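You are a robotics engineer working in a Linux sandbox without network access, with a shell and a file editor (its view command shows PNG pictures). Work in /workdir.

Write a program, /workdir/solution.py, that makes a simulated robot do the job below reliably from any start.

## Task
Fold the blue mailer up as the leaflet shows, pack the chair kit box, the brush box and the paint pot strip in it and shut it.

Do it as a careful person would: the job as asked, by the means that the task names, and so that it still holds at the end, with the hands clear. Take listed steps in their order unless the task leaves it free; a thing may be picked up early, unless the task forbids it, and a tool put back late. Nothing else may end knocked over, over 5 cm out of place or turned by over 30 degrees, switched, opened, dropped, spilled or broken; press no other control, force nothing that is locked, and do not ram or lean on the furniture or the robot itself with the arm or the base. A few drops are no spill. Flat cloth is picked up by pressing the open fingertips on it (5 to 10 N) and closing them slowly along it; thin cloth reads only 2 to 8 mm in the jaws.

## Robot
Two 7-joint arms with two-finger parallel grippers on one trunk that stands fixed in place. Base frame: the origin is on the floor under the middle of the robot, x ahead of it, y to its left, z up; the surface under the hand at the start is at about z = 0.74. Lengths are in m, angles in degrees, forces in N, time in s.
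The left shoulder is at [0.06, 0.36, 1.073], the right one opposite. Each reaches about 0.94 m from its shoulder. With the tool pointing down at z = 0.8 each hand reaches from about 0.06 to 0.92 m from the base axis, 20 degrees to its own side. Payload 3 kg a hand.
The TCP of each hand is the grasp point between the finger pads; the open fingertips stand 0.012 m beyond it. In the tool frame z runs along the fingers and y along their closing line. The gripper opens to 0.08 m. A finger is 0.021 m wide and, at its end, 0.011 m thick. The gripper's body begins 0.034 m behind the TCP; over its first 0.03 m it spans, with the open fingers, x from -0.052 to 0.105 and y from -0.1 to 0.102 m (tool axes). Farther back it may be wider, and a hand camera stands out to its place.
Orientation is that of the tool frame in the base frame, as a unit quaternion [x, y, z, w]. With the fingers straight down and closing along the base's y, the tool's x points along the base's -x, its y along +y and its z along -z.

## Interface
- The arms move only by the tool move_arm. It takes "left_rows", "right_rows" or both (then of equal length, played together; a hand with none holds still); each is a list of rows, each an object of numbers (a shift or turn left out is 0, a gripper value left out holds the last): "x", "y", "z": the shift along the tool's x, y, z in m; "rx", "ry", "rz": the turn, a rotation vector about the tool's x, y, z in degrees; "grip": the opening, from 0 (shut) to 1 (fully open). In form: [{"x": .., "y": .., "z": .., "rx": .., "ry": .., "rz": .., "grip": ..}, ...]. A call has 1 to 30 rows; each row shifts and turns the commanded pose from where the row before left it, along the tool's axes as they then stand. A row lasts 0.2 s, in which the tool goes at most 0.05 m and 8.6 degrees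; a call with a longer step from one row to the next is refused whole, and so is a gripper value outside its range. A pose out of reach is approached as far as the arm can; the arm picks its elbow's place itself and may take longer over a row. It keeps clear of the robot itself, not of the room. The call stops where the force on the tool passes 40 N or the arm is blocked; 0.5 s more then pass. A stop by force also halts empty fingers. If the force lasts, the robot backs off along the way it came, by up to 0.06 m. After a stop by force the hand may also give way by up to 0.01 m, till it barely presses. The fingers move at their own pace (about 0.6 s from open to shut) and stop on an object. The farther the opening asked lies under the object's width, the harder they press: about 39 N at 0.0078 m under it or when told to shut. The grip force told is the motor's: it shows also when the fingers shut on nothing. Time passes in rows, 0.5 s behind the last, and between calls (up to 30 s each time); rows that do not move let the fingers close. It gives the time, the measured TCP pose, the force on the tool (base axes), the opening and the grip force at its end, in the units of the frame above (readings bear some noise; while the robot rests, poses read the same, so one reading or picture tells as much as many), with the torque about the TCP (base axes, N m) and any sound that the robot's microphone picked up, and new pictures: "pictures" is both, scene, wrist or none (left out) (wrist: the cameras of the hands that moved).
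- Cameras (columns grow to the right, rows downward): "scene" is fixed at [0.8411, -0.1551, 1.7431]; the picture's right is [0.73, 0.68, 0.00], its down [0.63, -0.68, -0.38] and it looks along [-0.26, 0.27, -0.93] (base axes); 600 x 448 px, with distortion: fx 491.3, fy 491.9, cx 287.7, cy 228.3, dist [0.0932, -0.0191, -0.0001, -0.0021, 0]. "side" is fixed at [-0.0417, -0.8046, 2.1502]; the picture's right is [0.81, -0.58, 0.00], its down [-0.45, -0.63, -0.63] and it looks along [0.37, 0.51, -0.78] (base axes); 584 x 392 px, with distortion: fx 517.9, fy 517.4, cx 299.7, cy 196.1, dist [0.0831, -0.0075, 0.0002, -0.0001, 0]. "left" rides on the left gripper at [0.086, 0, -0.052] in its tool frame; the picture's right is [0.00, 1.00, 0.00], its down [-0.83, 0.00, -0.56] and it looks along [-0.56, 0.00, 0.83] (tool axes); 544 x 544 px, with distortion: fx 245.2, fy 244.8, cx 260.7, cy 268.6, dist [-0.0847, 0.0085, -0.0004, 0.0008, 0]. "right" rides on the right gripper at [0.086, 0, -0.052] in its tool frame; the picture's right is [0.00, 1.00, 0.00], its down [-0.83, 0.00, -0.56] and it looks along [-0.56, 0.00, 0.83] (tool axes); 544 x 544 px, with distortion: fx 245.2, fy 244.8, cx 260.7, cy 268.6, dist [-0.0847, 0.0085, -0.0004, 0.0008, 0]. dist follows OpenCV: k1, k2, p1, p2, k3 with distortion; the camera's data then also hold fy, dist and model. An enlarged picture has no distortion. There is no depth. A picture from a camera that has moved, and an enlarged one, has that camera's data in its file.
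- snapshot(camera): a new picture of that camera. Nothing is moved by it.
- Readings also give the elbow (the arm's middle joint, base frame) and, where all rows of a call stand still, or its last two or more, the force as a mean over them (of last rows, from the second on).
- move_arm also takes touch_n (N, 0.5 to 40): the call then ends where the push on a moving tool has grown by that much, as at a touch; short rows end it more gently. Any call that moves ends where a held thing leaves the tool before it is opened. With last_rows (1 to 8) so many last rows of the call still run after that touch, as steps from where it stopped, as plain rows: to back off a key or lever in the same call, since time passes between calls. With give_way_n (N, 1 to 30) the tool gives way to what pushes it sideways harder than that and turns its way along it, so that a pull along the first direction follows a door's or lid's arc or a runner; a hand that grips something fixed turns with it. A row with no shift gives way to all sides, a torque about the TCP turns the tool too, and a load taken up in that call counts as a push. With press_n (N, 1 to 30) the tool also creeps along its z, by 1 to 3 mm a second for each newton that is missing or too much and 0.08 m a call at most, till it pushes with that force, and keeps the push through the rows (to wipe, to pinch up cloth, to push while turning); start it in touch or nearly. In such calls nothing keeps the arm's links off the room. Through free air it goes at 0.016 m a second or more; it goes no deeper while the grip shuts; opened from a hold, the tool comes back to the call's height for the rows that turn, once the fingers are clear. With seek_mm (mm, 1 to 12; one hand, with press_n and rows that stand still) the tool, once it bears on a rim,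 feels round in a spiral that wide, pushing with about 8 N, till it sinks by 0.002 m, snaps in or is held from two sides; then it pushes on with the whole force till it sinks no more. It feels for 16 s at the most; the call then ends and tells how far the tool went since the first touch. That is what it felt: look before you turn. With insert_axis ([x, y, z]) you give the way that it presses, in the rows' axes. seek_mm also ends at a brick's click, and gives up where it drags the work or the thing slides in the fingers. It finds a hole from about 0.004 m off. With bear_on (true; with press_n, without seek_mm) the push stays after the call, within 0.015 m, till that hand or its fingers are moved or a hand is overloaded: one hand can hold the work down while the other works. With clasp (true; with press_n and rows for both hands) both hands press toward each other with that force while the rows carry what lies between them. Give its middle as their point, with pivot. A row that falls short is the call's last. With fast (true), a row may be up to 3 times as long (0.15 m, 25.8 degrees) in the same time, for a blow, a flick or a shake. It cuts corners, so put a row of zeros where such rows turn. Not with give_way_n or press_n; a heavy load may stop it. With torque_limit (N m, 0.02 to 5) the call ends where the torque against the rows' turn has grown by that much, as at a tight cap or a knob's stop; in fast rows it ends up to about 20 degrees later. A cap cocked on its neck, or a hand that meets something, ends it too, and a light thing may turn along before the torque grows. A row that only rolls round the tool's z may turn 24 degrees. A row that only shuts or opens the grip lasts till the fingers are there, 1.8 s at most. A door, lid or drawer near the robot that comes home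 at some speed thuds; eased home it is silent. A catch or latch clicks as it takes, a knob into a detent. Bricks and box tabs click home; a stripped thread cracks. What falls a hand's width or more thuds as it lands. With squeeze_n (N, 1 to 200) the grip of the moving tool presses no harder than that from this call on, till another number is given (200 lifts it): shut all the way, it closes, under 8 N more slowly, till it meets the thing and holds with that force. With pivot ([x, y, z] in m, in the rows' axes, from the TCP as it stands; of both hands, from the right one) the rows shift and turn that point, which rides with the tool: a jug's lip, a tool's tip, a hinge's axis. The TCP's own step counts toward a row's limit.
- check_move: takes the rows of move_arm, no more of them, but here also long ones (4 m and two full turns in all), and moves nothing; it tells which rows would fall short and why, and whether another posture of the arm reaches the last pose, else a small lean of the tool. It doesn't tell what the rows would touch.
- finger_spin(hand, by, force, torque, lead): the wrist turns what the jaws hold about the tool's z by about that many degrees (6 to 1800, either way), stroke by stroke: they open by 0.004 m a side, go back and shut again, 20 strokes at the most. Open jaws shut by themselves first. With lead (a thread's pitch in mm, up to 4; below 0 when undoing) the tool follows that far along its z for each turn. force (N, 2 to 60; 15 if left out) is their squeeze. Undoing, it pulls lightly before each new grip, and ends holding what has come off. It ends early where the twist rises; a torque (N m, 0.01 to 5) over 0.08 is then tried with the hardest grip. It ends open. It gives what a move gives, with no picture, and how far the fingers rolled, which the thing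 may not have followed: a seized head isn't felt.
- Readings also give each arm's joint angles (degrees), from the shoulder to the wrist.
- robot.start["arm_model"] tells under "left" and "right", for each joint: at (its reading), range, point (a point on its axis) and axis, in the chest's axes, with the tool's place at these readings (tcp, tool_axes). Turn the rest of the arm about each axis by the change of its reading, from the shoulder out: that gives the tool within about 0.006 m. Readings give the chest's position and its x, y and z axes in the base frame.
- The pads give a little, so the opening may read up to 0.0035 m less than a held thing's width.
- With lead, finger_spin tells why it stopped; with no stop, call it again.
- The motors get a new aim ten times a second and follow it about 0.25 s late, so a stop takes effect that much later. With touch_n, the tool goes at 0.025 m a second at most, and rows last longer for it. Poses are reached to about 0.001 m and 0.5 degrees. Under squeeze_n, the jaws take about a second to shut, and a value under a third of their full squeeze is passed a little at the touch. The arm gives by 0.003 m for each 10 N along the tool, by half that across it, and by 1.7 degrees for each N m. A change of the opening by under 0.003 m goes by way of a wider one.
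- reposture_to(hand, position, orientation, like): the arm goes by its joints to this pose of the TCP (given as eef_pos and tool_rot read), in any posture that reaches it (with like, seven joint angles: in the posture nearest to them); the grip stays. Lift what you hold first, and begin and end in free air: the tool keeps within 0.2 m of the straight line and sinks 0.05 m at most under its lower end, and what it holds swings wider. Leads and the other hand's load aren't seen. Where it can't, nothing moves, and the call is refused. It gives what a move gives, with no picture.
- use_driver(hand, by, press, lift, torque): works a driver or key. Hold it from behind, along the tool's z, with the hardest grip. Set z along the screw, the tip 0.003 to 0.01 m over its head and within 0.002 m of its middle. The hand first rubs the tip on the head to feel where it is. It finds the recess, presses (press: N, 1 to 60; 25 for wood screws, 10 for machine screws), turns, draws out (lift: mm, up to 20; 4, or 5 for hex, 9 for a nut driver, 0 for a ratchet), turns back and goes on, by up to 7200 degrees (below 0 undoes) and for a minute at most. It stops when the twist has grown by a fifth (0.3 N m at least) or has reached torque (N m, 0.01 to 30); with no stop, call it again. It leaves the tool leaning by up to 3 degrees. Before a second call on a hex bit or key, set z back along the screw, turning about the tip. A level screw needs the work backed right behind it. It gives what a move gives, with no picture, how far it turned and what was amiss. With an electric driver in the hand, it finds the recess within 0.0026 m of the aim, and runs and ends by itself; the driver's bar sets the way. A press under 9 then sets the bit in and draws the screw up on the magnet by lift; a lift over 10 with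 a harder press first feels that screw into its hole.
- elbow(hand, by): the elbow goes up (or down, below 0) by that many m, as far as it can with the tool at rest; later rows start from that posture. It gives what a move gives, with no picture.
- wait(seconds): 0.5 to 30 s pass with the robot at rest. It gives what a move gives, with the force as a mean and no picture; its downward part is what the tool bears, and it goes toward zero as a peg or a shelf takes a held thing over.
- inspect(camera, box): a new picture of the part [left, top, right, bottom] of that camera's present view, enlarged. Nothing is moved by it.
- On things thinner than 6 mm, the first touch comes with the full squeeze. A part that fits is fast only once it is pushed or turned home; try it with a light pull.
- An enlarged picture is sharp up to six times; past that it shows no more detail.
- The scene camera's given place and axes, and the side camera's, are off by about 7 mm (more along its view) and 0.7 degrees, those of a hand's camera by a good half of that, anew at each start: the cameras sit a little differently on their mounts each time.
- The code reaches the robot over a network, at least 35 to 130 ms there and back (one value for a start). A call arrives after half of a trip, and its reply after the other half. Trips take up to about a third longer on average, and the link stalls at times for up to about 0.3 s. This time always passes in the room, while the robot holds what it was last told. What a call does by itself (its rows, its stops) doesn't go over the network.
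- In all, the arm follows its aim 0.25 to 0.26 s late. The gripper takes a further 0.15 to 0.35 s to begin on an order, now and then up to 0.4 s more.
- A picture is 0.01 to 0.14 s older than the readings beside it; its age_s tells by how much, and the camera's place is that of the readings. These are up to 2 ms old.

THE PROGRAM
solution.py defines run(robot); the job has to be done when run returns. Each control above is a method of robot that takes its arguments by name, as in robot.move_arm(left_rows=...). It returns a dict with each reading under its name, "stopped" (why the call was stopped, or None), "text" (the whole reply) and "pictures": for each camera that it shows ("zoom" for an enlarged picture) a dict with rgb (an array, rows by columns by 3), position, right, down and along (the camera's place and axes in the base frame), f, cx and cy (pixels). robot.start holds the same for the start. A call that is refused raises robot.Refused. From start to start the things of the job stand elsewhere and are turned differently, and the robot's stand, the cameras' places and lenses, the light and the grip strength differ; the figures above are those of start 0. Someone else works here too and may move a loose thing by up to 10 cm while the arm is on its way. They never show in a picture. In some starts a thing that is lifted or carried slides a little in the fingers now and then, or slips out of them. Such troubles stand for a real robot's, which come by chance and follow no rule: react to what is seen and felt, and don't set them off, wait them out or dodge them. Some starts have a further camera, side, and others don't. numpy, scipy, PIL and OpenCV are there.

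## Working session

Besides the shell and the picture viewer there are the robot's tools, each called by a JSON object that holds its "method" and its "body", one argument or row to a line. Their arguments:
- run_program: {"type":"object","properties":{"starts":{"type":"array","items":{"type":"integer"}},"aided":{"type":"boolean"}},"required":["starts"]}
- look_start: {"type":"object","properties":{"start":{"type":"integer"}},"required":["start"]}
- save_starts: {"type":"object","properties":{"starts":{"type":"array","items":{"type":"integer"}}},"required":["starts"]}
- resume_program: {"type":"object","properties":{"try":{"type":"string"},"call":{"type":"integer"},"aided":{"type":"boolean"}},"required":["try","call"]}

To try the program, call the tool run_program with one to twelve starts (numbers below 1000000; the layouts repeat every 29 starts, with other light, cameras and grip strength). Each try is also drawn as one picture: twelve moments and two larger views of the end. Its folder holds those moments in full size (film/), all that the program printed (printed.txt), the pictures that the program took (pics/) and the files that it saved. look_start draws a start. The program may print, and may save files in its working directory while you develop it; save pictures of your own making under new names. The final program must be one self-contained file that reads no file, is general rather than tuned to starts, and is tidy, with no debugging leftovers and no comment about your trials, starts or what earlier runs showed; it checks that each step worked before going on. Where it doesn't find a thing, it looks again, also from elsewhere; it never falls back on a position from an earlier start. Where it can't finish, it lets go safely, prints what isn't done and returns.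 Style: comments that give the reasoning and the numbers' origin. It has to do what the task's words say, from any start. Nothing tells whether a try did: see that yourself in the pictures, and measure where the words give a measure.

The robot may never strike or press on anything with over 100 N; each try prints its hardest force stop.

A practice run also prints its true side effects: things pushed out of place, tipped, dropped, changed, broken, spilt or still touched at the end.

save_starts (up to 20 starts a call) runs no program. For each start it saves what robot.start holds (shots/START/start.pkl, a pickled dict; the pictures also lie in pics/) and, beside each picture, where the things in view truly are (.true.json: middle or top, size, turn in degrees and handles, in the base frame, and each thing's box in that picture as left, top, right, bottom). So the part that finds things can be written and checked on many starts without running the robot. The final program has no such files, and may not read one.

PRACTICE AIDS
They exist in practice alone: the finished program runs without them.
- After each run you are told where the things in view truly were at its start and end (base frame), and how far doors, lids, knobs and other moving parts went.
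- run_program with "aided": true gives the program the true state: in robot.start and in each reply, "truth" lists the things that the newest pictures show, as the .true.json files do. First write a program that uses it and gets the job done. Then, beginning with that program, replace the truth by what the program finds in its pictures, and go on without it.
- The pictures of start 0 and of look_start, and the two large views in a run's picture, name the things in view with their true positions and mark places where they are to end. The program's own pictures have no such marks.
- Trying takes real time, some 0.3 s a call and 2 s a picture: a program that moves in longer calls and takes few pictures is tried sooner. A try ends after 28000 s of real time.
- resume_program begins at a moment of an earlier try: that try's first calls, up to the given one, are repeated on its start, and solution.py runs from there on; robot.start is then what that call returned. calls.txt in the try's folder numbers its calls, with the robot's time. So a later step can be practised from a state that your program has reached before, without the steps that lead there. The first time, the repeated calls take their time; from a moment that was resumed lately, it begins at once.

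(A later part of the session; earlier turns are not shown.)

```bash
cd /workdir; cat dev/src/c_truth.py dev/src/d_plan.py dev/src/z_dev.py; cat dev/src/m_survey.py dev/m_survey.py 2>/dev/null
```

```text
CAMERA_AT, CAMERA_ALONG = np.array([86.0, 0.0, -52.0]), unit((-0.563, 0.0, 0.8264))
def camera_pose(eye, target):
    along = unit(target - eye)
    R = axes(along, np.cross(Z, along)) @ axes(CAMERA_ALONG, Y).T
    return Pose(eye - R @ CAMERA_AT, R)
def view(side, target, azimuth, distance, height):
    way = np.array([*cs(azimuth), 0])
    for pull in range(0, 400, 15):
        eye = target + distance * way + height * Z
        eye[:2] += pull * unit(SHOULDER[side] - eye[:2])
        pose = camera_pose(eye, target + 0.25 * height * Z)
        if np.linalg.norm(pose.back(207).p - (*SHOULDER[side], 333)) < REACH - 30: break
    return pose
class Eyes:
    def __init__(s,arms): s.arms=arms; s.T={}
    def shoot(s,sides,tag,*more):
        pics={}; T={}
        for side in sides:
            r=s.arms.call('snapshot',camera=NAME[side]); T.update(things(r))
            if 'pictures' in r: pics[side]=r['pictures'][NAME[side]]
        s.T.update(T)
        if pics: dump(tag,dict(pics=pics,truth=T,hands={k:(s.arms.measured(k).p,s.arms.measured(k).R,s.arms.gap(k)) for k in NAME},more=more))
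        return T
    def thing(s,n): t=s.T[n]; return Frame(t['centre'][0]*1000,t['centre'][1]*1000,t['yaw'])
    def survey(s):
        a=s.arms; D=axes(-Z,Y)
        a.together({LEFT:[Pose((500,230,350),D,80)],RIGHT:[Pose((500,-170,350),D,80)]},frame=ROOM); s.shoot(NAME,'survey')
        B=s.thing('blue mailer'); c=ROOM.local(B.point(MIDDLE))
        for (al,ar),h in(((100,-150),330),((155,-85),270)):
            a.together({LEFT:[view(LEFT,c,al,230,h)],RIGHT:[view(RIGHT,c,ar,230,600-h)]},frame=ROOM); s.shoot(NAME,'calib')
        b=s.thing('brush box'); m=s.T['blue mailer']['centre']
        E=EDGES[min(EDGES,key=lambda k:np.hypot(k[0]-m[0],k[1]-m[1]))]
        return E,b,s.thing('blue mailer')
    def blank_still_at(s,B):
        s.shoot(NAME,'hover'); N=s.thing('blue mailer'); return np.linalg.norm(N.origin-B.origin)<4
    def find_blank(s,B):
        c=ROOM.local(B.point(MIDDLE)); s.arms.together({LEFT:[view(LEFT,c,130,230,300)],RIGHT:[view(RIGHT,c,-130,230,300)]},frame=ROOM)
        s.shoot(NAME,'blank'); return s.thing('blue mailer')
    def fit_box(s,sides,box,fold,loose):
        T=s.shoot(sides,'box',(box.x,box.y,box.yaw),dict(fold),loose); fold=dict(fold)
        for n in fold:
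            t=T.get('blue mailer '+n) or (n=='tuck flap' and T.get('blue mailer tuck'))
            if t: fold[n]=t['now']
        return s.thing('blue mailer'),fold
    def things(s): return {n:(s.thing(n),s.T[n]['centre'][2]*1000-TABLE+8) for n in THINGS if s.T[n]['centre'][2]>0.755 and np.linalg.norm(s.arms.frame.local(s.thing(n).origin))>90}
    def find_things(s,board):
        s.arms.go(RIGHT,view(RIGHT,ROOM.local(board.origin),-150,110,290).opened(80),frame=ROOM); s.shoot([RIGHT],'things'); return s.things()
    def refit_things(s,things): s.shoot([RIGHT],'thing'); return s.things()

# ------------------------------------------------------------- planning the slide of the blank
# Flat card gives nothing to grip, and a finger on top drags it only about half as far as it
# goes.  But two shut grippers in opposite inner corners of the outline cage it, and it follows
# them exactly.  A corner is given by the middle of the fingertips that sit in it (11 from both
# edges) and by the way out of it.

def cages():
    """Each pair of corners that faces one another, as {hand: (place, way out)}, for both hands."""
    pairs = []
    for side in NAME:
        front_ear = (np.array([side * 143.0, -63.7]), np.array([side, -1.0]))
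        back_ear = (np.array([-side * 143.0, 63.7]), np.array([-side, 1.0]))
        tuck = (np.array([-side * 83.5, 229.1]), np.array([-side, 1.0]))
        for a, b in ((front_ear, back_ear), (front_ear, tuck)):
            pairs += [{LEFT: a, RIGHT: b}, {LEFT: b, RIGHT: a}]
    return pairs


CAGES = cages()


def about_middle(x, y, yaw):
    """The frame of a blank whose centre of area lies at (x, y)."""
    return Frame(*((x, y) - (rot(Z, yaw) @ MIDDLE)[:2]), yaw)


def plan_carry(blank, goal, edge, clearance):
    """The first carry on the cheapest way to the goal, as (cage, frames); None if none can start.

    The search runs on a lattice of places, turns and cages.  clearance(points) tells how far
    points on the table are from anything that must not be touched.
    """
    cell, turn, regrip = 12.0, 5.0, 60.0     # a change of cage costs as much as 60 cells
    start, end = blank.point(MIDDLE)[:2], goal.point(MIDDLE)[:2]
    lines = [np.arange(np.floor((min(a, b) - e) / cell) - 8, np.ceil((max(a, b) - e) / cell) + 9) * cell + e
             for a, b, e in zip(start, end, end)]
    yaws = goal.yaw + np.arange(0, 360, turn)
    middle = np.stack(np.meshgrid(*lines, indexing='ij'), -1)[:, :, None]
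    spins = np.array([rot(Z, yaw)[:2, :2] for yaw in yaws])

    def placed(point):
        return middle + spins @ (point - MIDDLE[:2])

    room = np.min([clearance(placed(point)) for point in outline_points(35)], axis=0)
    first = (*(np.argmin(abs(line - a)) for line, a in zip(lines, start)),
             int(round((blank.yaw - goal.yaw) / turn)) % len(yaws))
    last = (*(np.argmin(abs(line - a)) for line, a in zip(lines, end)), 0)
    # The blank may start nearer to something than is liked, and its weight stays on the table.
    free = (room >= min(12.0, room[first], room[last])) & (middle[..., 0] > min(edge + 100, start[0] - cell))
    usable = []
    for cage in CAGES:
        tips = {side: placed(place + 7 * way) for side, (place, way) in cage.items()}
        across = tips[LEFT] - tips[RIGHT]
        # With the hands' line more than 55 degrees off the shoulders' the arms would meet.
        ok = free & (abs(np.arctan2(across[..., 0], across[..., 1])) < np.radians(55))
        for side, p in tips.items():
            ok &= (np.linalg.norm(p - SHOULDER[side], axis=-1) < REACH) & (p[..., 0] > edge) & (clearance(p) > 24)
        usable.append(ok)
    usable = np.array(usable)
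    number = np.cumsum(usable).reshape(usable.shape) - 1
    links = []
    for shift in itertools.product((-1, 0, 1), repeat=3):
        both = usable & np.roll(usable, shift, (1, 2, 3))
        both[:, [0, -1]] = both[:, :, [0, -1]] = False       # only the turn wraps round
        if any(shift):
            links.append((both, np.roll(number, shift, (1, 2, 3)), np.linalg.norm(shift)))
    for shift in range(1, len(CAGES)):
        links.append((usable & np.roll(usable, shift, 0), np.roll(number, shift, 0), regrip))
    nodes = np.argwhere(usable)
    off = abs(nodes[:, 1:] - first)
    off[:, 2] = np.minimum(off[:, 2], len(yaws) - off[:, 2])
    sources, targets = np.flatnonzero(off.max(1) <= 1), np.flatnonzero((nodes[:, 1:] == last).all(1))
    if not len(sources) or not len(targets):
        return None
    graph = sparse.coo_matrix((np.concatenate([np.full(both.sum(), cost) for both, _, cost in links]),
                               (np.concatenate([number[both] for both, _, _ in links]),
                                np.concatenate([other[both] for both, other, _ in links]))), (len(nodes),) * 2)
    cost, onward, _ = dijkstra(graph, directed=False, indices=targets, min_only=True, return_predecessors=True)
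    node = min(sources, key=lambda n: cost[n])
    if not np.isfinite(cost[node]):
        return None
    cage, frames = nodes[node][0], []
    while node >= 0 and nodes[node][0] == cage:
        _, i, j, k = nodes[node]
        frames.append(about_middle(lines[0][i], lines[1][j], yaws[k]))
        node = onward[node]
    return CAGES[cage], frames


# ---- development wrapper
import pickle, sys, builtins, traceback, os
np.set_printoptions(precision=1, suppress=True, linewidth=160)
REAL = 'S' not in globals() and 'Sim' not in globals()
_LOG = open('log.txt', 'w') if REAL else sys.stdout
def print(*a): builtins.print(*a, file=_LOG, flush=True)
EDGES={(0.581, 0.227): 400, (0.521, 0.128): 400, (0.526, 0.245): 400, (0.542, 0.123): 450, (0.549, 0.13): 400, (0.578, 0.139): 450, (0.583, 0.299): 400, (0.52, 0.065): 400, (0.461, 0.179): 350, (0.628, 0.235): 500, (0.528, 0.199): 400, (0.726, 0.341): 500, (0.711, 0.182): 500, (0.499, 0.171): 400, (0.608, 0.362): 450, (0.586, 0.059): 450, (0.524, 0.085): 400, (0.55, 0.222): 350, (0.619, 0.184): 450, (0.53, 0.23): 400, (0.672, 0.232): 450, (0.45, 0.166): 350, (0.531, 0.167): 400, (0.553, 0.151): 400, (0.649, 0.098): 400, (0.596, 0.073): 450, (0.544, 0.089): 450, (0.776, 0.199): 550, (0.635, 0.223): 450}
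def things(r):
    t=r.get('truth',[])
    if isinstance(t,dict): t=t.get('things',t)
    return {x['name']:x for x in t}
def angles(t):
    o=' '.join(''.join(w[0] for w in n.split()[2:]).upper()+f"={x['now']:.0f}" for n,x in sorted(t.items()) if 'now' in x and abs(x['now'])>2.5)
    if 'blue mailer' in t: m=t['blue mailer']; o+=f" | {m['centre'][0]*1000:.0f} {m['centre'][1]*1000:.0f} {m['yaw']}"+(f" tilt {m['tilt']}" if m['tilt']>1 else '')
    return o
_N=[0]
def dump(tag,o):
    _N[0]+=1
    for p in o['pics'].values(): p=dict(p)
    pickle.dump(o,open(f'look{_N[0]:03d}_{tag}.pkl','wb'))
    print(f'LOOK {_N[0]} {tag}:',angles(o['truth']))
_call=Arms.call; _C=[0]
def call(s,control,**kw):
    _C[0]+=1
    f=sys._getframe(1); chain=[]
    while f:
        if isinstance(f.f_locals.get('self'),Job) and f.f_code.co_name[0]!='<': chain.append(f'{f.f_code.co_name}')
        f=f.f_back
    r=_call(s,control,**kw)
    if control!='snapshot':
        o=f"#{_C[0]} {chain[0] if chain else ''}"
        for k in NAME:
            n=NAME[k]
            if n+'_rows' in kw or kw.get('hand')==n: o+=f" {n[0].upper()}{np.round(s.pose(k).p).astype(int).tolist()} F{np.round(s.force(k)).astype(int).tolist()} g{s.gap(k):.1f} q{np.round(r[n+'_joint angles']).astype(int).tolist()}".replace(', ',',')
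        print(o)
        x=' | '.join(l for l in r['text'].split('\n') if l and not l.startswith(('time','left_','right_','chest','left joints allow','right joints allow','stops so far')))
        if x: print('  !!',x[:400])
        if not REAL: print('       ',s.robot.report())
    return r
Arms.call=call
def run(robot):
    job=Job(robot)
    try: MAIN(job)
    except Exception:
        print(traceback.format_exc()[-900:])
        if REAL: print('END',angles(things(robot.snapshot(camera='side'))))
def MAIN(job): job.work()
def MAIN(job):
    job.eyes.survey()
```

```bash
cd /workdir; cat dev/src/e_job.py | head -420
```

```text
# ------------------------------------------------------------------------- poses at the card

def lookout(side):
    """From here the hand's camera sees the whole box, and the hand is clear of the other one."""
    return camera_pose(np.array([side * 227.0, -66.0, 320.0]), np.array([0.0, 50.0, 115.0]))


def across(side, lean, pitch=0.0):
    """Tool axes with the closing line across a side wall and the body leaning outward."""
    return rot(X, pitch) @ rot(Y, side * lean) @ axes(-Z, -X)


def aside(side):
    """Half way between the lookout and the poses with the camera on top, so the wrist turns the near way."""
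    return Pose((side * 240, -20, 230), across(side, 25))


def resting(point, R, gap=None):
    """The pose in which the lowest corner of the shut fingertips is as high as the point."""
    return tip(np.asarray(point) + Z * (FINGER_HALF * abs(R[2, 0]) + FINGER_THICK * abs(R[2, 1])), R, gap=gap)


class Pinch:
    """A grip on the front wall, near one end of it and leaning outward to make room for the other hand."""

    def __init__(self, side, x=58.0, height=57.0, lean=30.0):
        self.side, self.x, self.height, self.lean = side, x, height, lean

    def pose(self, angle, y=-HALF_DEPTH, z=HALF_CARD):
        """The hand's pose when the wall stands at the angle over its crease at (y, z)."""
        c, s = cs(angle)
        R = rot(X, 90 - angle) @ rot(Y, self.side * self.lean) @ axes(-Z, -self.side * Y)
        return Pose((self.side * self.x, y - self.height * c, z + self.height * s), R)

    def fork(self, angle, slope, depth, below, gap):
        """Open jaws, sloping down toward the wall; the lower pad reaches depth past its edge, below it."""
        (c, s), (C, S) = cs(angle), cs(slope)
        along, off = depth - FINGER_END, gap / 2 - below
        return Pose((self.side * self.x, -HALF_DEPTH - FRONT_HEIGHT * c - HALF_CARD * s + along * C + off * S,
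                     HALF_CARD + FRONT_HEIGHT * s - HALF_CARD * c - along * S + off * C), self.pose(slope).R, gap)


def level_hand(side, slope):
    """Tool axes of a hand that comes level from the side to grip a flap that rises at this slope."""
    return rot(X, slope - 90) @ leaning(outward(side), 90)


def tuck_pose(side, back, lid, tuck, stretch=0.0, x=60.0):
    """A grip on the side of the tuck flap, 48 from its crease, for these angles of the three creases."""
    slope = back + lid + tuck
    return Pose((side * x, *(on_lid(back, lid, LID_LENGTH) + (48 + stretch) * np.array(cs(slope)))),
                level_hand(side, slope))


def tipped(y, z, angle):
    """Where (y, z) goes when the floor panel is tipped up about its back crease."""
    c, s = cs(angle)
    return HALF_DEPTH - (HALF_DEPTH - y) * c + z * s, (HALF_DEPTH - y) * s + z * c


# ----------------------------------------------------------------------------------- the job

class Job:
    OVERHANG = 35.0      # of the front wall past the table's edge: room for a finger under it

    def __init__(self, robot):
        self.arms = Arms(robot)
        self.eyes = Eyes(self.arms)
        self.fold = dict(FLAT)       # the creases' angles as last seen or as expected
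        self.pinch = None            # the grip that holds the box now
        self.edge = self.board = None

    @property
    def box(self):
        return self.arms.frame

    def lid_angles(self):
        return self.fold['back wall'], self.fold['lid'], self.fold['tuck flap']

    def expect(self, angles):
        self.fold.update(angles)

    def park(self, side):
        self.arms.go(side, Pose((470, -side * 430, 300), axes(-Z, Y)), frame=ROOM)

    def look(self, *loose):
        """Measures the box's place and the loose creases with the cameras of the free hands."""
        free = [side for side in NAME if not self.pinch or self.pinch.side != side]
        self.arms.together({side: [lookout(side).opened(80)] for side in free})
        self.arms.frame, self.fold = self.eyes.fit_box(free, self.box, self.fold, loose)

    # ------------------------------------------------------------------- sliding the blank

    def room_from(self, near, far):
        """How far to the left the board reaches between these distances from the robot."""
        corners = self.board.point([(*(BOARD_HALF * k), 0) for k in ((1, 1), (1, -1), (-1, -1), (-1, 1), (1, 1))])
        rim = np.array(between(corners, 20))
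        return rim[(rim[:, 0] > near) & (rim[:, 0] < far), 1].max(initial=-np.inf)

    def clear_of_board(self, x, width, least=130.0):
        """The y for a box at x that leaves width to its right for a side wall, and room for the lid."""
        return max(least, self.room_from(x - 135, x + 75) + width, self.room_from(x, x + 290) + 150)

    def clearance(self, points):
        """Distance to the board, and to the back of the strip of table that the job takes up."""
        local = (points - self.board.origin[:2]) @ self.board.R[:2, :2]
        to_board = np.linalg.norm(np.maximum(abs(local) - BOARD_HALF, 0), axis=-1)
        return np.minimum(to_board, self.edge + 430 - points[..., 0])

    def blank_goal(self):
        x = self.edge - self.OVERHANG + HALF_DEPTH + FRONT_HEIGHT
        return Frame(x, max(self.clear_of_board(x, 248), self.clear_of_board(self.work_distance(), 248)), -90.0)

    def work_distance(self):
        """At 545 both arms reach all round the box without meeting, if the table allows it."""
        return float(np.clip(545, self.edge + 62, self.edge + 165))

    def blank_at_edge(self):
        goal = self.blank_goal()
        return abs(self.box.x - goal.x) < 7 and -8 < self.box.y - goal.y < 30 and abs(wrap(self.box.yaw + 90)) < 4

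    def drag(self, side, start, shift):
        """Draws something flat along with the open fingertips.  It slips, and goes about half as far."""
        arms, R = self.arms, axes(-Z, Y)
        self.park(-side)
        arms.go(side, tip(start + 60 * Z, R, gap=30), tip(start + 15 * Z, R), frame=ROOM)
        arms.go(side, tip(start + 4 * Z, R), step=8, frame=ROOM)
        arms.press(side, 5)
        here = ROOM.local_pose(arms.aim[side])
        arms.go(side, here.moved(*shift), step=8, frame=ROOM, press_n=5)
        arms.go(side, arms.aimed(side).moved(z=20), arms.aimed(side).moved(z=120))

    def carry(self, cage, frames):
        arms, blank = self.arms, self.box
        half_way = frames[len(frames) // 2].yaw
        half_way = blank.yaw + wrap(half_way - blank.yaw)
        # The fingertips stay square to the card; of the four ways, that with most travel in the wrist.
        turns = {side: 90 * round((roll - half_way) / 90) for side, roll in ((LEFT, 30), (RIGHT, 75))}

        def corner(side, out, z, gap=None):
            place, way = cage[side]
            return tip((*(place + out * way), z), rot(Z, turns[side]) @ axes(-Z, Y), gap=gap)

        def both(*spots, **options):
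            arms.together({side: [corner(side, *spot) for spot in spots] for side in NAME}, **options)

        self.turn_wrists({side: blank.pose(corner(side, 12, 130)) for side in NAME})
        both((12, 130, 0), (12, 40))
        if not self.eyes.blank_still_at(blank):
            return both((12, 130))
        both((12, 18))
        both((12, 5), step=8)
        arms.together({side: [arms.aimed(side)] * 4 for side in NAME}, press_n=3)
        if any(arms.pose(side).p[2] - FINGER_END > 2.2 for side in NAME):
            raise Trouble('a finger came down on the card')
        both((12, 0.8), (12, 0.8), (0.7, 0.8), step=4)       # just clear of the table, well below the card's top
        arms.together({side: [ROOM.local_pose(frame.pose(corner(side, 0.7, 0.8))) for frame in frames]
                       for side in NAME}, step=20, turn=5.1, frame=ROOM)
        arms.frame = frames[-1]
        both((6, 2), (10, 25), step=8)
        both((25, 130))

    def turn_wrists(self, goals):
        """Goes to downward poses by way of the wrists' middle, so that neither turns into its stop."""
        self.arms.together({side: [Pose(ROOM.local((goal.p + self.arms.aim[side].p) / 2), rot(Z, 45) @ axes(-Z, Y)),
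                                   ROOM.local_pose(goal)] for side, goal in goals.items()}, frame=ROOM)

    def bring_blank(self):
        """One move of the blank toward the edge, with its front wall toward the robot."""
        goal = self.blank_goal()
        plan = plan_carry(self.box, goal, self.edge, self.clearance)
        if plan:
            self.carry(*plan)
        else:        # no pair of corners is in reach
            middle = ROOM.local(self.box.point(MIDDLE))
            way = goal.point(MIDDLE)[:2] + (30, 0) - middle[:2]
            self.drag(LEFT, middle + (0, 0, 3), way * min(2, 120 / np.linalg.norm(way)))

    def look_at_blank(self):
        self.arms.frame = self.eyes.find_blank(self.box)

    # ---------------------------------------------------------------------- holding the box

    def pin(self, side, x, y, azimuth):
        """Holds the flat card down at (x, y) with the shut fingers, leaning out of the other hand's way."""
        arms, R = self.arms, leaning(azimuth, 32)
        arms.go(side, resting((x, y, 110), R, gap=0), resting((x, y, 25), R))
        arms.go(side, resting((x, y, 8), R), step=10)
        arms.press(side, 6)
        arms.press(side, 25, bear_on=True)
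        for _ in range(2):       # a leaning hand also pushes sideways, by 3.5 N for each mm it is off
            drift = arms.force(side) * (1, 1, 0)
            if np.linalg.norm(drift) > 2:
                arms.go(side, *[arms.aimed(side).moved(*drift / 3.5)] * 3, press_n=25, bear_on=True,
                        insert_axis=[float(v) for v in R.T @ -Z])

    def lift_off(self, side, out=80.0):
        here = self.arms.aimed(side)
        self.arms.go(side, here.moved(z=20), here.moved(x=side * out, z=130), aside(side))

    def check_pinch(self, side, what):
        if not 1.5 < self.arms.gap(side) < 5.5:      # the card reads 2.5 to 3
            raise Trouble(f'the {what} is not in the jaws')

    def bear_down(self):
        self.check_pinch(self.pinch.side, 'front wall')
        self.arms.press(self.pinch.side, 10, bear_on=True)

    def hold(self, side):
        """Has this hand hold the box by its front wall and press it to the table."""
        if self.pinch and self.pinch.side == side:
            return
        if self.pinch:
            self.let_go()
            self.look()
        arms, pinch = self.arms, Pinch(side)
        pose = pinch.pose(min(self.fold['front wall'] + 2, 88))
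        arms.go(side, pose.back(60).moved(z=30).opened(48), pose.back(40))
        arms.go(side, pose, step=20)
        arms.grip(side, 0)
        self.check_pinch(side, 'front wall')
        self.pinch = pinch
        arms.go(side, pinch.pose(90))
        self.bear_down()
        self.expect({'front wall': 90})

    def let_go(self):
        if self.pinch:
            arms, side = self.arms, self.pinch.side
            arms.go(side, self.pinch.pose(max(self.front_at_rest, 64)))
            arms.grip(side, 32)
            arms.go(side, arms.aimed(side).back(70), lookout(side))
            self.pinch = None
            self.expect({'front wall': self.front_at_rest})

    def slide_to(self, x, y, angle=90.0):
        """Slides the held box along the table, and squares it to the table's edge."""
        arms, pinch, goal = self.arms, self.pinch, Frame(x, y, -90.0)
        if np.linalg.norm(goal.origin - self.box.origin) > 8 or abs(wrap(self.box.yaw + 90)) > 3:
            arms.go(pinch.side, pinch.pose(angle, z=2.5))
            arms.frame = goal
            arms.go(pinch.side, pinch.pose(angle, z=2.5), pinch.pose(angle), step=15, turn=3)
            self.bear_down()

    def take_tuck(self, side):
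        arms, (back, lid, tuck) = self.arms, self.lid_angles()
        grip = tuck_pose(side, back, lid, tuck)
        arms.go(side, aside(side), grip.moved(x=side * 140, y=-30, z=50).opened(80), grip.moved(x=side * 70), grip,
                step=30)
        arms.grip(side, 0)
        self.check_pinch(side, 'tuck flap')

    def swing(self, side, *keys, count=8):
        """Leads the held tuck flap through these (back wall, lid, tuck, stretch)."""
        self.arms.go(side, *[tuck_pose(side, *key) for key in between(keys, count)], step=15)

    def drop_tuck(self, side):
        self.arms.grip(side, 64)
        here = self.arms.aimed(side)
        self.arms.go(side, here.back(100), here.back(140).moved(z=80), aside(side))

    # ------------------------------------------------------------------------ front and back

    def raise_walls(self):
        """Forks the front wall up at the table's edge, then turns the floor over onto the pinned lid."""
        arms, pinch = self.arms, Pinch(RIGHT, x=62.0, height=57.5, lean=0.0)
        start, slope, end = self.fold['front wall'], 48.0, 56.0
        arms.go(LEFT, aside(LEFT))
        self.pin(LEFT, -45, 5, 150)
        fork = pinch.fork(start, slope, 22, 4, 48)
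        arms.go(RIGHT, fork.moved(y=-21, z=110).opened(48), fork.moved(y=-21), step=30)
        arms.go(RIGHT, fork, step=8)
        arms.go(RIGHT, *[pinch.fork(*key, 0, 48) for key in between([(start, slope, 22), (end, end, 20)], 11)],
                *[pinch.fork(end, end, 20, 0, gap) for gap in (38, 28, 18, 10, 3)])
        arms.grip(RIGHT, 0)
        self.expect({'front wall': 28})
        self.check_pinch(RIGHT, 'front wall')
        arms.go(LEFT, arms.aimed(LEFT).moved(z=20), arms.aimed(LEFT).moved(z=60))
        self.pin(LEFT, -62, 200, 150)

        def page(angle):     # the floor turned up about its back crease, the hand nearly as it was
            return pinch.pose(end + angle / 21, *tipped(-HALF_DEPTH - 0.5, HALF_CARD, angle))

        # Turned by 128, the back wall stays at about 50 once the floor lies flat again.
        arms.go(RIGHT, *map(page, np.linspace(5, 128, 22)), *map(page, np.linspace(123, 60, 10)))
        self.check_pinch(RIGHT, 'front wall')
        self.lift_off(LEFT)
        box = self.box
        arms.frame = Frame(min(box.x + 25, self.work_distance()), box.y, box.yaw)
        arms.go(RIGHT, pinch.pose(80, z=6), step=8, turn=3)
        arms.press(RIGHT, 5, rows=10)
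        pinch.height = (arms.pose(RIGHT).p[2] - HALF_CARD) / cs(80)[1]      # the wall slips a little in the jaws
        arms.go(RIGHT, pinch.pose(80))
        self.pinch, self.front_at_rest = pinch, 45.0
        self.expect({'front wall': 80, 'back wall': 51})
        self.bear_down()
        self.slide_to(self.work_distance(), box.y, 80)

    def crease_lid(self):
        """With the tuck flap for a handle, folds the back wall far in, the lid back and the tuck in.

        The lid then hangs back, out of the hands' way, and its weight no longer opens the back wall.
        """
        self.hold(RIGHT)
        self.take_tuck(LEFT)
        back, lid, tuck = self.lid_angles()
        # Wall and lid are one straight strut.  Bending the tuck backward first makes it kink the right way.
        kink = [(back + 4, 0, -10, 4), (72, 0, -32, 4), (84, -20, -24, 0)] if lid > -20 else []
        self.swing(LEFT, (back, lid, tuck, 0), *kink, (99, -45, -14, 0), count=5)
        self.swing(LEFT, (99, -45, -14, 0), (138, -100, 40, 0), count=14)
        self.swing(LEFT, (138, -100, 40, 0), (112, -95, 88, 0), (70, -45, 48, 0))
        self.check_pinch(LEFT, 'tuck flap')
        self.drop_tuck(LEFT)
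        self.expect({'back wall': 62, 'lid': -47, 'tuck flap': 42})

    def overfold_front(self):
        """Presses the front wall down to about 148, from where it springs back to nearly upright."""
        arms, R = self.arms, across(RIGHT, 12)
        arms.go(LEFT, aside(LEFT))
        self.pin(LEFT, -140, -10, 180)
        self.let_go()

        def on_wall(angle):
            c, s = cs(angle)
            return tip((42, -HALF_DEPTH - 54 * c - HALF_CARD * s, HALF_CARD + 54 * s - HALF_CARD * c), R, x=-FINGER_HALF)

        arms.go(RIGHT, tip((42, -125, 110), R, gap=0), tip((42, -125, 35), R))
        arms.go(RIGHT, on_wall(90), *map(on_wall, np.linspace(97, 138, 7)), step=10)
        arms.press(RIGHT, 8, 16, 24, way=unit((0, 0.3, -0.95)))
        arms.go(RIGHT, *map(on_wall, np.linspace(135, 90, 7)), tip((42, -85, 50), R), tip((42, -85, 110), R), step=15)
        arms.go(RIGHT, lookout(RIGHT))
        self.lift_off(LEFT)
        self.front_at_rest = 83.0
        self.expect({'front wall': 83})

    # ---------------------------------------------------------------------------- side walls

    def fold_ear(self, side, end):
        """One finger of the open jaws sweeps the ear round to 171; it springs back to about 85."""
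        wall = self.fold[END[end] + ' wall']
        yields = wall < 75       # a back wall that no side holds yet gives way to the push
        walls, lowest = ((wall, wall - 16), 28) if yields else ((wall + 2, wall), 38)
        R, gap = across(side, 20, 10 if end == BACK and not yields else 0), 44

        def finger(x, y, z):
            return tip((side * x, end * y, z), R, y=side * (gap + FINGER_THICK) / 2)

        def on_ear(angle):       # 33 from the ear's crease and 28 up the wall
            (c, s), (C, S) = cs(angle), cs(np.interp(angle, (90, 171), walls))
            up, inward = np.interp(angle, (50, 95), (57, 28)), 33 * s - HALF_CARD * c
            normal = unit((s, c * S))
            off = normal * (abs(normal) @ (FINGER_THICK / 2, FINGER_HALF))
            # An ear that leans over the finger bears on it with its top edge, and would wedge under
            # the flare of the shank; so until the ear is upright the fingertip keeps near that edge.
            z = HALF_CARD + np.interp(angle, (70, 100), (57 - 16 / S, 28)) * S + inward * C
            return finger(EAR_CREASE + 33 * c + HALF_CARD * s + off[0], HALF_DEPTH + up * C - inward * S + off[1],
                          max(lowest, z))

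        arms, y = self.arms, HALF_DEPTH + 64 * cs(walls[0])[0] + 26
        arms.go(side, finger(165, y, 130).opened(gap), finger(165, y, lowest + 4))
        arms.go(side, finger(120, y, lowest + 4), on_ear(0), step=12)
        arms.go(side, *map(on_ear, np.linspace(10, 171, 17)), *map(on_ear, np.arange(156, 60, -15)),
                on_ear(66).moved(z=55), step=25)
        self.expect({ear(side, end): 85})

    def fold_ears(self, side):
        self.hold(-side)
        for end in (BACK, FRONT):
            if self.fold[ear(side, end)] < 72:
                self.fold_ear(side, end)
        self.arms.go(side, self.arms.aimed(side).moved(x=side * 40, z=80))

    def raise_side(self, side):
        """Tips the box up so that a finger gets under the side wall, and creases the wall upright."""
        self.hold(-side)
        arms, pinch, R, home = self.arms, self.pinch, leaning(outward(side), 50), self.box
        rigid = self.fold[part(-side, 'inner wall')] > 60        # the front wall is locked to the floor
        tilt = 26.0 if rigid else 30.0
        if side == RIGHT:        # the hand lies low out to 320 from the box's middle
            self.slide_to(home.x, max(home.y, self.clear_of_board(home.x, 325)))

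        def finger(x, y, z):
            return tip((side * x, y, z), R, x=FINGER_HALF)

        def under(angle, tilt, radius=108.0):
            c, s = cs(angle)
            y, z = tipped(np.interp(angle, (30, 70), (-27, -1)), radius * s, tilt)
            return finger(HALF_WIDTH + radius * c, y - 11, z)

        def holder(tilt):
            return pinch.pose(90 + rigid * tilt, *tipped(-HALF_DEPTH, 1.0, tilt))

        entry = finger(202, tipped(-27, 0, tilt)[0] - 11, 19)
        arms.go(side, aside(side), entry.back(100).moved(z=30).opened(0), entry.back(60))
        arms.go(-side, *map(holder, np.linspace(0, tilt, 8)))
        arms.go(side, entry, under(0, tilt, 112), *[under(a, tilt) for a in np.linspace(5, 30, 6)], step=12)
        keys = between([(30, tilt), (55, 0)], 8)
        arms.together({side: [under(*key) for key in keys], -side: [holder(t) for _, t in keys]})
        self.bear_down()
        arms.go(side, *[under(a, 0, 104) for a in np.linspace(61, 97, 7)])
        arms.go(side, finger(60, -12, 94), finger(50, -12, 80), step=8)      # on over the top, creasing that too
        arms.go(side, finger(70, -12, 105), finger(130, -12, 112), finger(190, -12, 110), finger(210, -12, 150), step=20)
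        arms.go(side, aside(side))
        self.expect({part(side, 'outer wall'): 45, part(side, 'wall top'): 38, part(side, 'inner wall'): 10})
        self.slide_to(home.x, home.y)

    def roll_side(self, side):
        """Straddles the raised wall with the open jaws, so that the palm rolls its upper half down inside."""
        arms = self.arms

        def straddle(x, z, lean, gap):       # (x, z) is the end of the outer pad
            return tip((side * x, -4, z), across(side, lean), y=-side * gap / 2, gap=gap)

        keys = [(200, 85, 40, 56), (165, 55, 42, 56), (135, 32, 45, 56), (113, 44, 45, 54), (100, 50, 45, 54),
                (90, 52, 45, 54), (90, 52, 35, 50), (90, 50, 25, 44), (90, 45, 15, 38), (90.5, 36, 4, 36), (91, 29, 0, 33)]
        arms.go(side, straddle(200, 140, 40, 56), straddle(*keys[0]), *[straddle(*key) for key in between(keys, 4)])
        arms.press(side, 6, 15)
        # Eased off by 4, the jaws bring the tab over its slot; loosely shut, they let the palm push it home.
        z = arms.pose(side).p[2] - FINGER_END + 4
```

```bash
cd /workdir; sed -n 420,640p dev/src/e_job.py
```

```text
        z = arms.pose(side).p[2] - FINGER_END + 4
        shut = straddle(90.2, z, 0, 9.6).opened(0)
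        arms.heard = ''
        for pose, options in [(straddle(90.2, z, 0, gap), {}) for gap in (27, 21, 15, 10)] + [(shut, {}), (shut, {'squeeze_n': 5})]:
            for _ in range(3):       # the wall springing in the jaws can pass for a lost load, and end the call
                if not arms.go(side, pose, pose, pose, **options):
                    break
        arms.press(side, 6, 15, 28)
        arms.grip(side, 28, squeeze_n=200)
        arms.go(side, straddle(99, 110, 0, 28), straddle(130, 170, 0, 28))
        self.expect({part(side, name): 90 for name in ('outer wall', 'wall top', 'inner wall', 'front ear', 'back ear')})
        self.expect({'back wall': max(self.fold['back wall'], 84)})

    def lock_first_side(self, side):
        """The wall top only comes down over upright ears, so the other hand holds the back wall up."""
        self.let_go()
        self.look('back wall', 'lid', 'tuck flap')
        self.take_tuck(-side)
        back, lid, tuck = self.lid_angles()
        # Folded to 80, the tuck's spring keeps the free floor panel down on the table.
        self.swing(-side, (back, lid, tuck, 0), (back + 4, lid, 80, 0), (97, -35, 80, 0))
        self.expect({'back wall': 90, 'lid': -30, 'tuck flap': 82})
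        self.arms.go(side, lookout(side))
        self.arms.frame, self.fold = self.eyes.fit_box([side], self.box, self.fold, ())
        self.roll_side(side)
        self.swing(-side, (97, -35, 80, 0), (86, -42, 45, 0))
        self.drop_tuck(-side)
        self.expect({'back wall': 88, 'lid': -49, 'tuck flap': 46})

    def lock_second_side(self, side):
        self.hold(-side)
        self.roll_side(side)

    # --------------------------------------------------------------------------------- the lid

    def fold_wing(self, side):
        """Pinches the wing round to 66, then pushes it flat on the lid; it springs back to about 94."""
        self.hold(-side)
        arms, (back, lid, _) = self.arms, self.lid_angles()
        slope = max(back + lid + 8, 30)

        def at(slope, out, off, turn, gap, finger=False):
            normal = np.cross(X, (0, *cs(slope)))
            c, s = cs(turn)
            closing = side * normal * c - X * s
            R = axes(np.cross(-Y, closing), closing)
            p = (side * (WING_CREASE + out), *on_lid(back + 3, slope - back - 3, 57, off))
            return tip(p, R, y=-side * gap / 2, gap=gap) if finger else Pose(p, R, gap)

        def pinching(angle, turn, gap):
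            return at(slope, *(50 * np.array(cs(angle))), turn, gap)

        def pushing(slope, out, off, share):     # the lid gives way under the push, to 22 below level
            return at(slope - (slope + 22) * share, out, off, 66, 24, finger=True)

        push = [(19, 41, 0), (4, 44, 0), (-10, 43, 0.05), (-23, 39, 0.18), (-35, 33, 0.36), (-46, 25, 0.55),
                (-54, 16, 0.75), (-57, 6, 1)]
        arms.go(side, at(slope, 110, 70, 60, 70), at(slope, 85, 25, 38, 70), pinching(0, 38, 70), step=30)
        arms.go(side, *[pinching(*key) for key in between([(0, 38, 70), (38, 38, 8)], 10)],
                *[pinching(a, a, 8) for a in np.linspace(44, 66, 5)])
        arms.go(side, *[pushing(slope, *key) for key in push[:3]], step=5)
        arms.go(side, *[pushing(slope, *key) for key in push[3:]], step=8, turn=4)
        arms.go(side, *[pushing(slope - 8, *key) for key in push[-2:0:-1]], step=12)
        arms.go(side, *[pushing(slope, *key, 0) for key in ((10, 50), (20, 85), (90, 110))], step=20)
        self.expect({part(side, 'lid wing'): 94, 'lid': -63})

    def pin_side(self, side):
        """Lays a nearly level hand on a side wall's top, where the lid passes it."""
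        arms, R = self.arms, leaning(outward(side), 82)

        def at(x, z):
            return tip((side * x, -22, z), R, x=-FINGER_HALF)

        arms.go(side, aside(side), at(155, 120).opened(0), at(85.5, 95))
        arms.go(side, at(85.5, 74), step=10)
        arms.press(side, 6)
        arms.press(side, 18, bear_on=True)

    def shut(self):
        """Lifts the lid from behind, then lowers it with the open jaws astride the tuck's crease.

        One finger bears on the lid and the other bends the tuck in, so its edge passes the front wall.
        """
        arms, side, gap = self.arms, LEFT, 62.0
        back, lid, _ = self.lid_angles()
        slope = back + lid + 11
        self.pin_side(-side)

        def hand(yz, roll, gap, x=50.0):
            return tip((side * x, *yz), level_hand(side, roll - 90), gap=gap)

        def behind(slope, roll, off=-15.0, x=50.0):
            return hand(on_lid(86, slope - 86, 76, off), roll, 0, x)

        def astride(opening, from_crease, roll, gap=gap):    # placed by where the back finger meets the lid
            c, s = cs(roll)
            spot = on_lid(89, 91 - opening, LID_LENGTH - from_crease, -HALF_CARD)
            return hand(spot + (gap / 2 * c + FINGER_HALF * s, gap / 2 * s - FINGER_HALF * c), roll, gap)

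        def bending(opening, tuck, down_tuck):       # the front finger meets the tuck that far from its crease
            corner = HALF_CARD * np.tan(np.radians(tuck / 2))
            c, s = cs(tuck)
            skew = np.degrees(np.arcsin((down_tuck + corner) * s / gap))
            return astride(opening, gap * cs(skew)[0] - (down_tuck + corner) * c - corner, 180 - opening + skew)

        arms.go(side, aside(side), behind(slope + 40, 180, x=190), behind(slope, 180, -36, x=130),
                behind(slope, 180, -36), step=30)
        arms.go(side, *[behind(*key) for key in [(slope, 175)] + between([(slope, 175), (105, 120)], 7)], step=12)
        arms.go(side, *[astride(75, 20, 122, g) for g in np.linspace(0, gap, 6)])
        # The tuck is bent no further than its way in needs: its spring against the wall keeps the lid shut.
        keys = [(72, 40, 50), (62, 62, 50), (54, 82, 49), (46, 98, 47), (38, 107, 45), (32, 107, 42), (26, 105, 33),
                (21, 103, 24)]
        arms.go(side, *[bending(*key) for key in between(keys, 5)])
        arms.go(side, astride(21, 40, 182), step=5)
        arms.go(side, *[astride(*key, 182) for key in between([(21, 40), (1, 30)], 10)])
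        arms.press(side, 6)
        here = arms.aimed(side)
        arms.go(side, here.moved(z=50), here.back(100).moved(z=100), aside(side))
        self.lift_off(-side, 100)
        self.expect({'back wall': 88, 'lid': 88, 'tuck flap': 90, 'front wall': 85})

    def press_lid(self):
        arms, R = self.arms, across(LEFT, 10)
        arms.go(LEFT, resting((0, -32, 150), R, gap=0), resting((0, -32, 95), R))
        arms.go(LEFT, resting((0, -32, 80), R), step=8)
        arms.press(LEFT, 5, 12)
        arms.go(LEFT, resting((0, -32, 150), R))

    # --------------------------------------------------------------------------------- packing

    def pack(self, name):
        arms, width = self.arms, THINGS[name][1]
        level = list(THINGS).index(name)
        self.park(LEFT)
        things = self.eyes.find_things(self.board)
        for hover in (90, 45):
            thing, top = things[name]
            R = rot(Z, (thing.yaw + 45) % 180 - 45) @ axes(-Z, Y)
            arms.go(RIGHT, Pose((thing.x, thing.y, top + hover + 60), R, 80), Pose((thing.x, thing.y, top + hover), R), frame=ROOM)
            things = self.eyes.refit_things(things)
        thing, top = things[name]
        room = {-1: 9.0, 1: 9.0}
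        for other, (frame, _) in things.items():
            x, y, _ = thing.local(frame.origin)
            if other != name and abs(x) < 70:
                way = int(np.sign(y))
                room[way] = min(room[way], (abs(y) - (width + THINGS[other][1]) / 2 - FINGER_THICK) / 2)
        R = rot(Z, (thing.yaw + 45) % 180 - 45) @ axes(-Z, Y)
        grasp = Pose(ROOM.local(thing.point((0, (room[1] - room[-1]) / 2, top + 4))), R)
        arms.go(RIGHT, grasp.moved(z=20).opened(width + room[1] + room[-1]), grasp.moved(z=20), frame=ROOM)
        if arms.go(RIGHT, grasp, step=10, touch_n=8, frame=ROOM):
            raise Trouble('a finger came down on something')
        arms.grip(RIGHT, 0)
        arms.go(RIGHT, grasp.moved(z=30), step=10, frame=ROOM)
        if abs(arms.gap(RIGHT) - width + 2) > 4:
            raise Trouble(f'the {name} is not in the jaws')
        R = axes(-Z, -Y)
        arms.go(RIGHT, grasp.moved(z=150), frame=ROOM)
        arms.go(RIGHT, Pose((0, -10, 190), R), Pose((0, 2, 110), R), step=30)
        arms.go(RIGHT, Pose((0, 2, max(46, 3 + THING_HEIGHT * (level + 1) + 5)), R), step=10, touch_n=8)
        arms.grip(RIGHT, width + 10)
        arms.go(RIGHT, Pose((0, 2, 110), R), Pose((0, -10, 190), R), step=25)

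    # ------------------------------------------------------------------------------ the whole

    def work(self):
        self.edge, self.board, self.arms.frame = self.eyes.survey()
        for _ in range(8):
            if self.blank_at_edge():
                break
            self.bring_blank()
            self.look_at_blank()
        self.raise_walls()
        self.look('back wall')
        self.crease_lid()
        self.look('back wall', 'lid', 'tuck flap')
        self.overfold_front()
        self.look('front wall', 'back wall')
        self.fold_ears(RIGHT)
        self.look('back wall', ear(RIGHT, BACK), ear(RIGHT, FRONT))
        self.raise_side(RIGHT)
        self.lock_first_side(RIGHT)
        self.look('back wall', 'lid')
        self.hold(RIGHT)
        self.slide_to(self.work_distance(), self.clear_of_board(self.work_distance(), 115, 100 if self.work_distance() < 555 else 60))
        self.look()
        self.fold_ears(LEFT)
        self.look(ear(LEFT, BACK), ear(LEFT, FRONT))
        self.raise_side(LEFT)
        self.look()
        self.lock_second_side(LEFT)
        self.look()
        for side in (LEFT, RIGHT):
            self.fold_wing(side)
            self.look(part(side, 'lid wing'))
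        self.let_go()
        self.look()
        for name in THINGS:
            self.pack(name)
        self.look()
        self.shut()
        self.look()
        self.press_lid()
        self.look()


def run(robot):
    Job(robot).work()
```

{"method": "run_program", "body": {
  "starts": [0,1,6,8,9,11,12,14,17,20,24,27],
  "aided": true
}}

```text
start 0: the program ran to its end; ended at 8 s after 9 calls; force stops 0; side effects: none; picture: runs/058_start0/film.png
truly, at the start (base frame, m): blue mailer middle [0.581, 0.227, 0.741], turned -117.0 degrees; chair kit box middle [0.658, -0.268, 0.76], turned -43.0 degrees; blue mailer inside top [0.585, 0.225, 0.743], turned -117.0 degrees; brush box middle [0.716, -0.206, 0.76], turned -43.0 degrees; paint pot strip middle [0.767, -0.151, 0.76], turned -43.0 degrees; packing board middle [0.716, -0.206, 0.746], turned -43.0 degrees; blue mailer left outer wall middle [0.636, 0.336, 0.741], turned to -0.0 degrees (shut 90.0, open 0.0); blue mailer front wall middle [0.506, 0.265, 0.741], turned to 0.0 degrees (shut 90.0, open 0.0); blue mailer left front ear middle [0.555, 0.36, 0.741], turned to -0.0 degrees (shut 90.0, open 0.0); blue mailer left wall top middle [0.653, 0.369, 0.741], turned to -0.0 degrees (shut 90.0, open 0.0); blue mailer back wall middle [0.657, 0.189, 0.741], turned to -0.0 degrees (shut 90.0, open 0.0); blue mailer left back ear middle [0.704, 0.285, 0.741], turned to 0.0 degrees (shut 90.0, open 0.0); blue mailer left inner wall middle [0.669, 0.401, 0.741], turned to -0.0 degrees (shut 90.0, open 0.0); blue mailer right front ear middle [0.458, 0.168, 0.741], turned to -0.0 degrees (shut 90.0, open 0.0); blue mailer right outer wall middle [0.527, 0.118, 0.741], turned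 to -0.0 degrees (shut 90.0, open 0.0); blue mailer right back ear middle [0.608, 0.093, 0.741], turned to 0.0 degrees (shut 90.0, open 0.0)
truly, at the end (base frame, m): blue mailer middle [0.581, 0.227, 0.741], turned -117.0 degrees; chair kit box middle [0.658, -0.268, 0.76], turned -43.0 degrees; blue mailer inside top [0.585, 0.225, 0.743], turned -117.0 degrees; brush box middle [0.716, -0.206, 0.76], turned -43.0 degrees; paint pot strip middle [0.767, -0.151, 0.76], turned -43.0 degrees; blue mailer front wall middle [0.506, 0.265, 0.741], turned to 0.0 degrees (shut 90.0, open 0.0); blue mailer right front ear middle [0.458, 0.168, 0.741], turned to -0.0 degrees (shut 90.0, open 0.0); blue mailer left front ear middle [0.555, 0.36, 0.741], turned to -0.0 degrees (shut 90.0, open 0.0); blue mailer right outer wall middle [0.527, 0.118, 0.741], turned to -0.0 degrees (shut 90.0, open 0.0); blue mailer left outer wall middle [0.636, 0.336, 0.741], turned to -0.0 degrees (shut 90.0, open 0.0); blue mailer right back ear middle [0.608, 0.093, 0.741], turned to 0.0 degrees (shut 90.0, open 0.0); blue mailer right lid wing middle [0.686, 0.061, 0.741], turned to 0.0 degrees (shut 90.0, open 0.0); blue mailer back wall middle [0.657, 0.189, 0.741], turned to -0.0 degrees (shut 90.0, open 0.0); blue mailer right wall top middle [0.51, 0.085, 0.741], turned to -0.0 degrees (shut 90.0, open 0.0); blue mailer left wall top middle [0.653, 0.369, 0.741], turned to -0.0 degrees (shut 90.0, open 0.0); blue mailer left back ear middle [0.704, 0.285, 0.741], turned to 0.0 degrees (shut 90.0, open 0.0)
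truly, parts that move: blue mailer left outer wall turns from 90 (shut) to 0 (open) degrees: -0 at the start, -0 to -0 on the way, -0 at the end; blue mailer front wall turns from 90 (shut) to 0 (open) degrees: 0 at the start, 0 to 0 on the way, 0 at the end; blue mailer left front ear turns from 90 (shut) to 0 (open) degrees: -0 at the start, -0 to -0 on the way, -0 at the end; blue mailer left wall top turns from 90 (shut) to 0 (open) degrees: -0 at the start, -0 to -0 on the way, -0 at the end; blue mailer back wall turns from 90 (shut) to 0 (open) degrees: -0 at the start, -0 to -0 on the way, -0 at the end; blue mailer left back ear turns from 90 (shut) to 0 (open) degrees: 0 at the start, 0 to 0 on the way, 0 at the end; blue mailer left inner wall turns from 90 (shut) to 0 (open) degrees: -0 at the start, -0 to -0 on the way, -0 at the end; blue mailer right front ear turns from 90 (shut) to 0 (open) degrees: -0 at the start, -0 to -0 on the way, -0 at the end

start 1: the program ran to its end; ended at 8 s after 9 calls; force stops 0; side effects: none; picture: runs/058_start1/film.png
truly, at the start (base frame, m): blue mailer middle [0.521, 0.128, 0.741], turned -21.0 degrees; chair kit box middle [0.447, -0.168, 0.76], turned -99.0 degrees; blue mailer inside top [0.522, 0.131, 0.743], turned -21.0 degrees; brush box middle [0.531, -0.181, 0.76], turned -99.0 degrees; paint pot strip middle [0.605, -0.193, 0.76], turned -99.0 degrees; packing board middle [0.531, -0.181, 0.746], turned -99.0 degrees; blue mailer right back ear middle [0.651, 0.167, 0.741], turned to 0.0 degrees (shut 90.0, open 0.0); blue mailer right lid wing middle [0.676, 0.248, 0.741], turned to 0.0 degrees (shut 90.0, open 0.0); blue mailer right outer wall middle [0.634, 0.084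, 0.741], turned to -0.0 degrees (shut 90.0, open 0.0); blue mailer back wall middle [0.551, 0.207, 0.741], turned to -0.0 degrees (shut 90.0, open 0.0); blue mailer right wall top middle [0.669, 0.071, 0.741], turned to -0.0 degrees (shut 90.0, open 0.0); blue mailer lid middle [0.581, 0.285, 0.741], turned to -0.0 degrees (shut 90.0, open 0.0); blue mailer right inner wall middle [0.702, 0.058, 0.741], turned to -0.0 degrees (shut 90.0, open 0.0); mailer leaflet middle [0.924, 0.086, 0.873], turned -91.0 degrees; blue mailer tuck flap middle [0.61, 0.359, 0.741], turned to -0.0 degrees (shut 90.0, open 0.0); blue mailer right front ear middle [0.591, 0.011, 0.741], turned to -0.0 degrees (shut 90.0, open 0.0)
truly, at the end (base frame, m): blue mailer middle [0.521, 0.128, 0.741], turned -21.0 degrees; chair kit box middle [0.447, -0.168, 0.76], turned -99.0 degrees; blue mailer inside top [0.522, 0.131, 0.743], turned -21.0 degrees; brush box middle [0.531, -0.181, 0.76], turned -99.0 degrees; paint pot strip middle [0.605, -0.193, 0.76], turned -99.0 degrees; blue mailer left back ear middle [0.45, 0.244, 0.741], turned to 0.0 degrees (shut 90.0, open 0.0); blue mailer left outer wall middle [0.407, 0.171, 0.741], turned to -0.0 degrees (shut 90.0, open 0.0); blue mailer left wall top middle [0.372, 0.185, 0.741], turned to -0.0 degrees (shut 90.0, open 0.0); blue mailer left inner wall middle [0.339, 0.198, 0.741], turned to -0.0 degrees (shut 90.0, open 0.0); blue mailer left lid wing middle [0.486, 0.321, 0.741], turned to 0.0 degrees (shut 90.0, open 0.0); blue mailer back wall middle [0.551, 0.207, 0.741], turned to -0.0 degrees (shut 90.0, open 0.0); blue mailer left front ear middle [0.39, 0.088, 0.741], turned to -0.0 degrees (shut 90.0, open 0.0); blue mailer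 right front ear middle [0.591, 0.011, 0.741], turned to -0.0 degrees (shut 90.0, open 0.0); blue mailer front wall middle [0.49, 0.049, 0.741], turned to 0.0 degrees (shut 90.0, open 0.0); blue mailer lid middle [0.581, 0.285, 0.741], turned to -0.0 degrees (shut 90.0, open 0.0); blue mailer right outer wall middle [0.634, 0.084, 0.741], turned to -0.0 degrees (shut 90.0, open 0.0)
truly, parts that move: blue mailer right back ear turns from 90 (shut) to 0 (open) degrees: 0 at the start, 0 to 0 on the way, 0 at the end; blue mailer right lid wing turns from 90 (shut) to 0 (open) degrees: 0 at the start, 0 to 0 on the way, 0 at the end; blue mailer right outer wall turns from 90 (shut) to 0 (open) degrees: -0 at the start, -0 to -0 on the way, -0 at the end; blue mailer back wall turns from 90 (shut) to 0 (open) degrees: -0 at the start, -0 to -0 on the way, -0 at the end; blue mailer right wall top turns from 90 (shut) to 0 (open) degrees: -0 at the start, -0 to -0 on the way, -0 at the end; blue mailer lid turns from 90 (shut) to 0 (open) degrees: -0 at the start, -0 to -0 on the way, -0 at the end; blue mailer right inner wall turns from 90 (shut) to 0 (open) degrees: -0 at the start, -0 to -0 on the way, -0 at the end; blue mailer tuck flap turns from 90 (shut) to 0 (open) degrees: -0 at the start, -0 to -0 on the way, -0 at the end

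start 6: the program ran to its end; ended at 8 s after 9 calls; force stops 0; side effects: none; picture: runs/058_start6/film.png
truly, at the start (base frame, m): blue mailer middle [0.583, 0.299, 0.741], turned -120.0 degrees; chair kit box middle [0.639, -0.038, 0.76], turned 86.0 degrees; blue mailer inside top [0.587, 0.297, 0.743], turned -120.0 degrees; brush box middle [0.554, -0.032, 0.76], turned 86.0 degrees; paint pot strip middle [0.479, -0.026, 0.76], turned 86.0 degrees; blue mailer left front ear middle [0.566, 0.434, 0.741], turned to -0.0 degrees (shut 90.0, open 0.0); blue mailer front wall middle [0.51, 0.342, 0.741], turned to 0.0 degrees (shut 90.0, open 0.0); blue mailer left outer wall middle [0.645, 0.404, 0.741], turned to -0.0 degrees (shut 90.0, open 0.0); blue mailer left wall top middle [0.664, 0.436, 0.741], turned to -0.0 degrees (shut 90.0, open 0.0); packing board middle [0.554, -0.032, 0.746], turned 86.0 degrees; blue mailer left inner wall middle [0.682, 0.467, 0.741], turned to -0.0 degrees (shut 90.0, open 0.0); blue mailer right front ear middle [0.457, 0.248, 0.741], turned to -0.0 degrees (shut 90.0, open 0.0); blue mailer left back ear middle [0.71, 0.35, 0.741], turned to 0.0 degrees (shut 90.0, open 0.0); blue mailer back wall middle [0.657, 0.256, 0.741], turned to -0.0 degrees (shut 90.0, open 0.0); blue mailer right outer wall middle [0.522, 0.194, 0.741], turned to -0.0 degrees (shut 90.0, open 0.0); blue mailer right inner wall middle [0.485, 0.131, 0.741], turned to -0.0 degrees (shut 90.0, open 0.0)
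truly, at the end (base frame, m): blue mailer middle [0.583, 0.299, 0.741], turned -120.0 degrees; chair kit box middle [0.639, -0.038, 0.76], turned 86.0 degrees; blue mailer inside top [0.587, 0.297, 0.743], turned -120.0 degrees; brush box middle [0.554, -0.032, 0.76], turned 86.0 degrees; paint pot strip middle [0.479, -0.026, 0.76], turned 86.0 degrees; blue mailer front wall middle [0.51, 0.342, 0.741], turned to 0.0 degrees (shut 90.0, open 0.0); blue mailer right front ear middle [0.457, 0.248, 0.741], turned to -0.0 degrees (shut 90.0, open 0.0); blue mailer left front ear middle [0.566, 0.434, 0.741], turned to -0.0 degrees (shut 90.0, open 0.0); blue mailer right outer wall middle [0.522, 0.194, 0.741], turned to -0.0 degrees (shut 90.0, open 0.0); blue mailer left outer wall middle [0.645, 0.404, 0.741], turned to -0.0 degrees (shut 90.0, open 0.0); blue mailer right wall top middle [0.503, 0.162, 0.741], turned to -0.0 degrees (shut 90.0, open 0.0); blue mailer right back ear middle [0.601, 0.164, 0.741], turned to 0.0 degrees (shut 90.0, open 0.0); blue mailer back wall middle [0.657, 0.256, 0.741], turned to -0.0 degrees (shut 90.0, open 0.0); blue mailer right lid wing middle [0.677, 0.126, 0.741], turned to 0.0 degrees (shut 90.0, open 0.0); blue mailer left wall top middle [0.664, 0.436, 0.741], turned to -0.0 degrees (shut 90.0, open 0.0); blue mailer right inner wall middle [0.485, 0.131, 0.741], turned to -0.0 degrees (shut 90.0, open 0.0)
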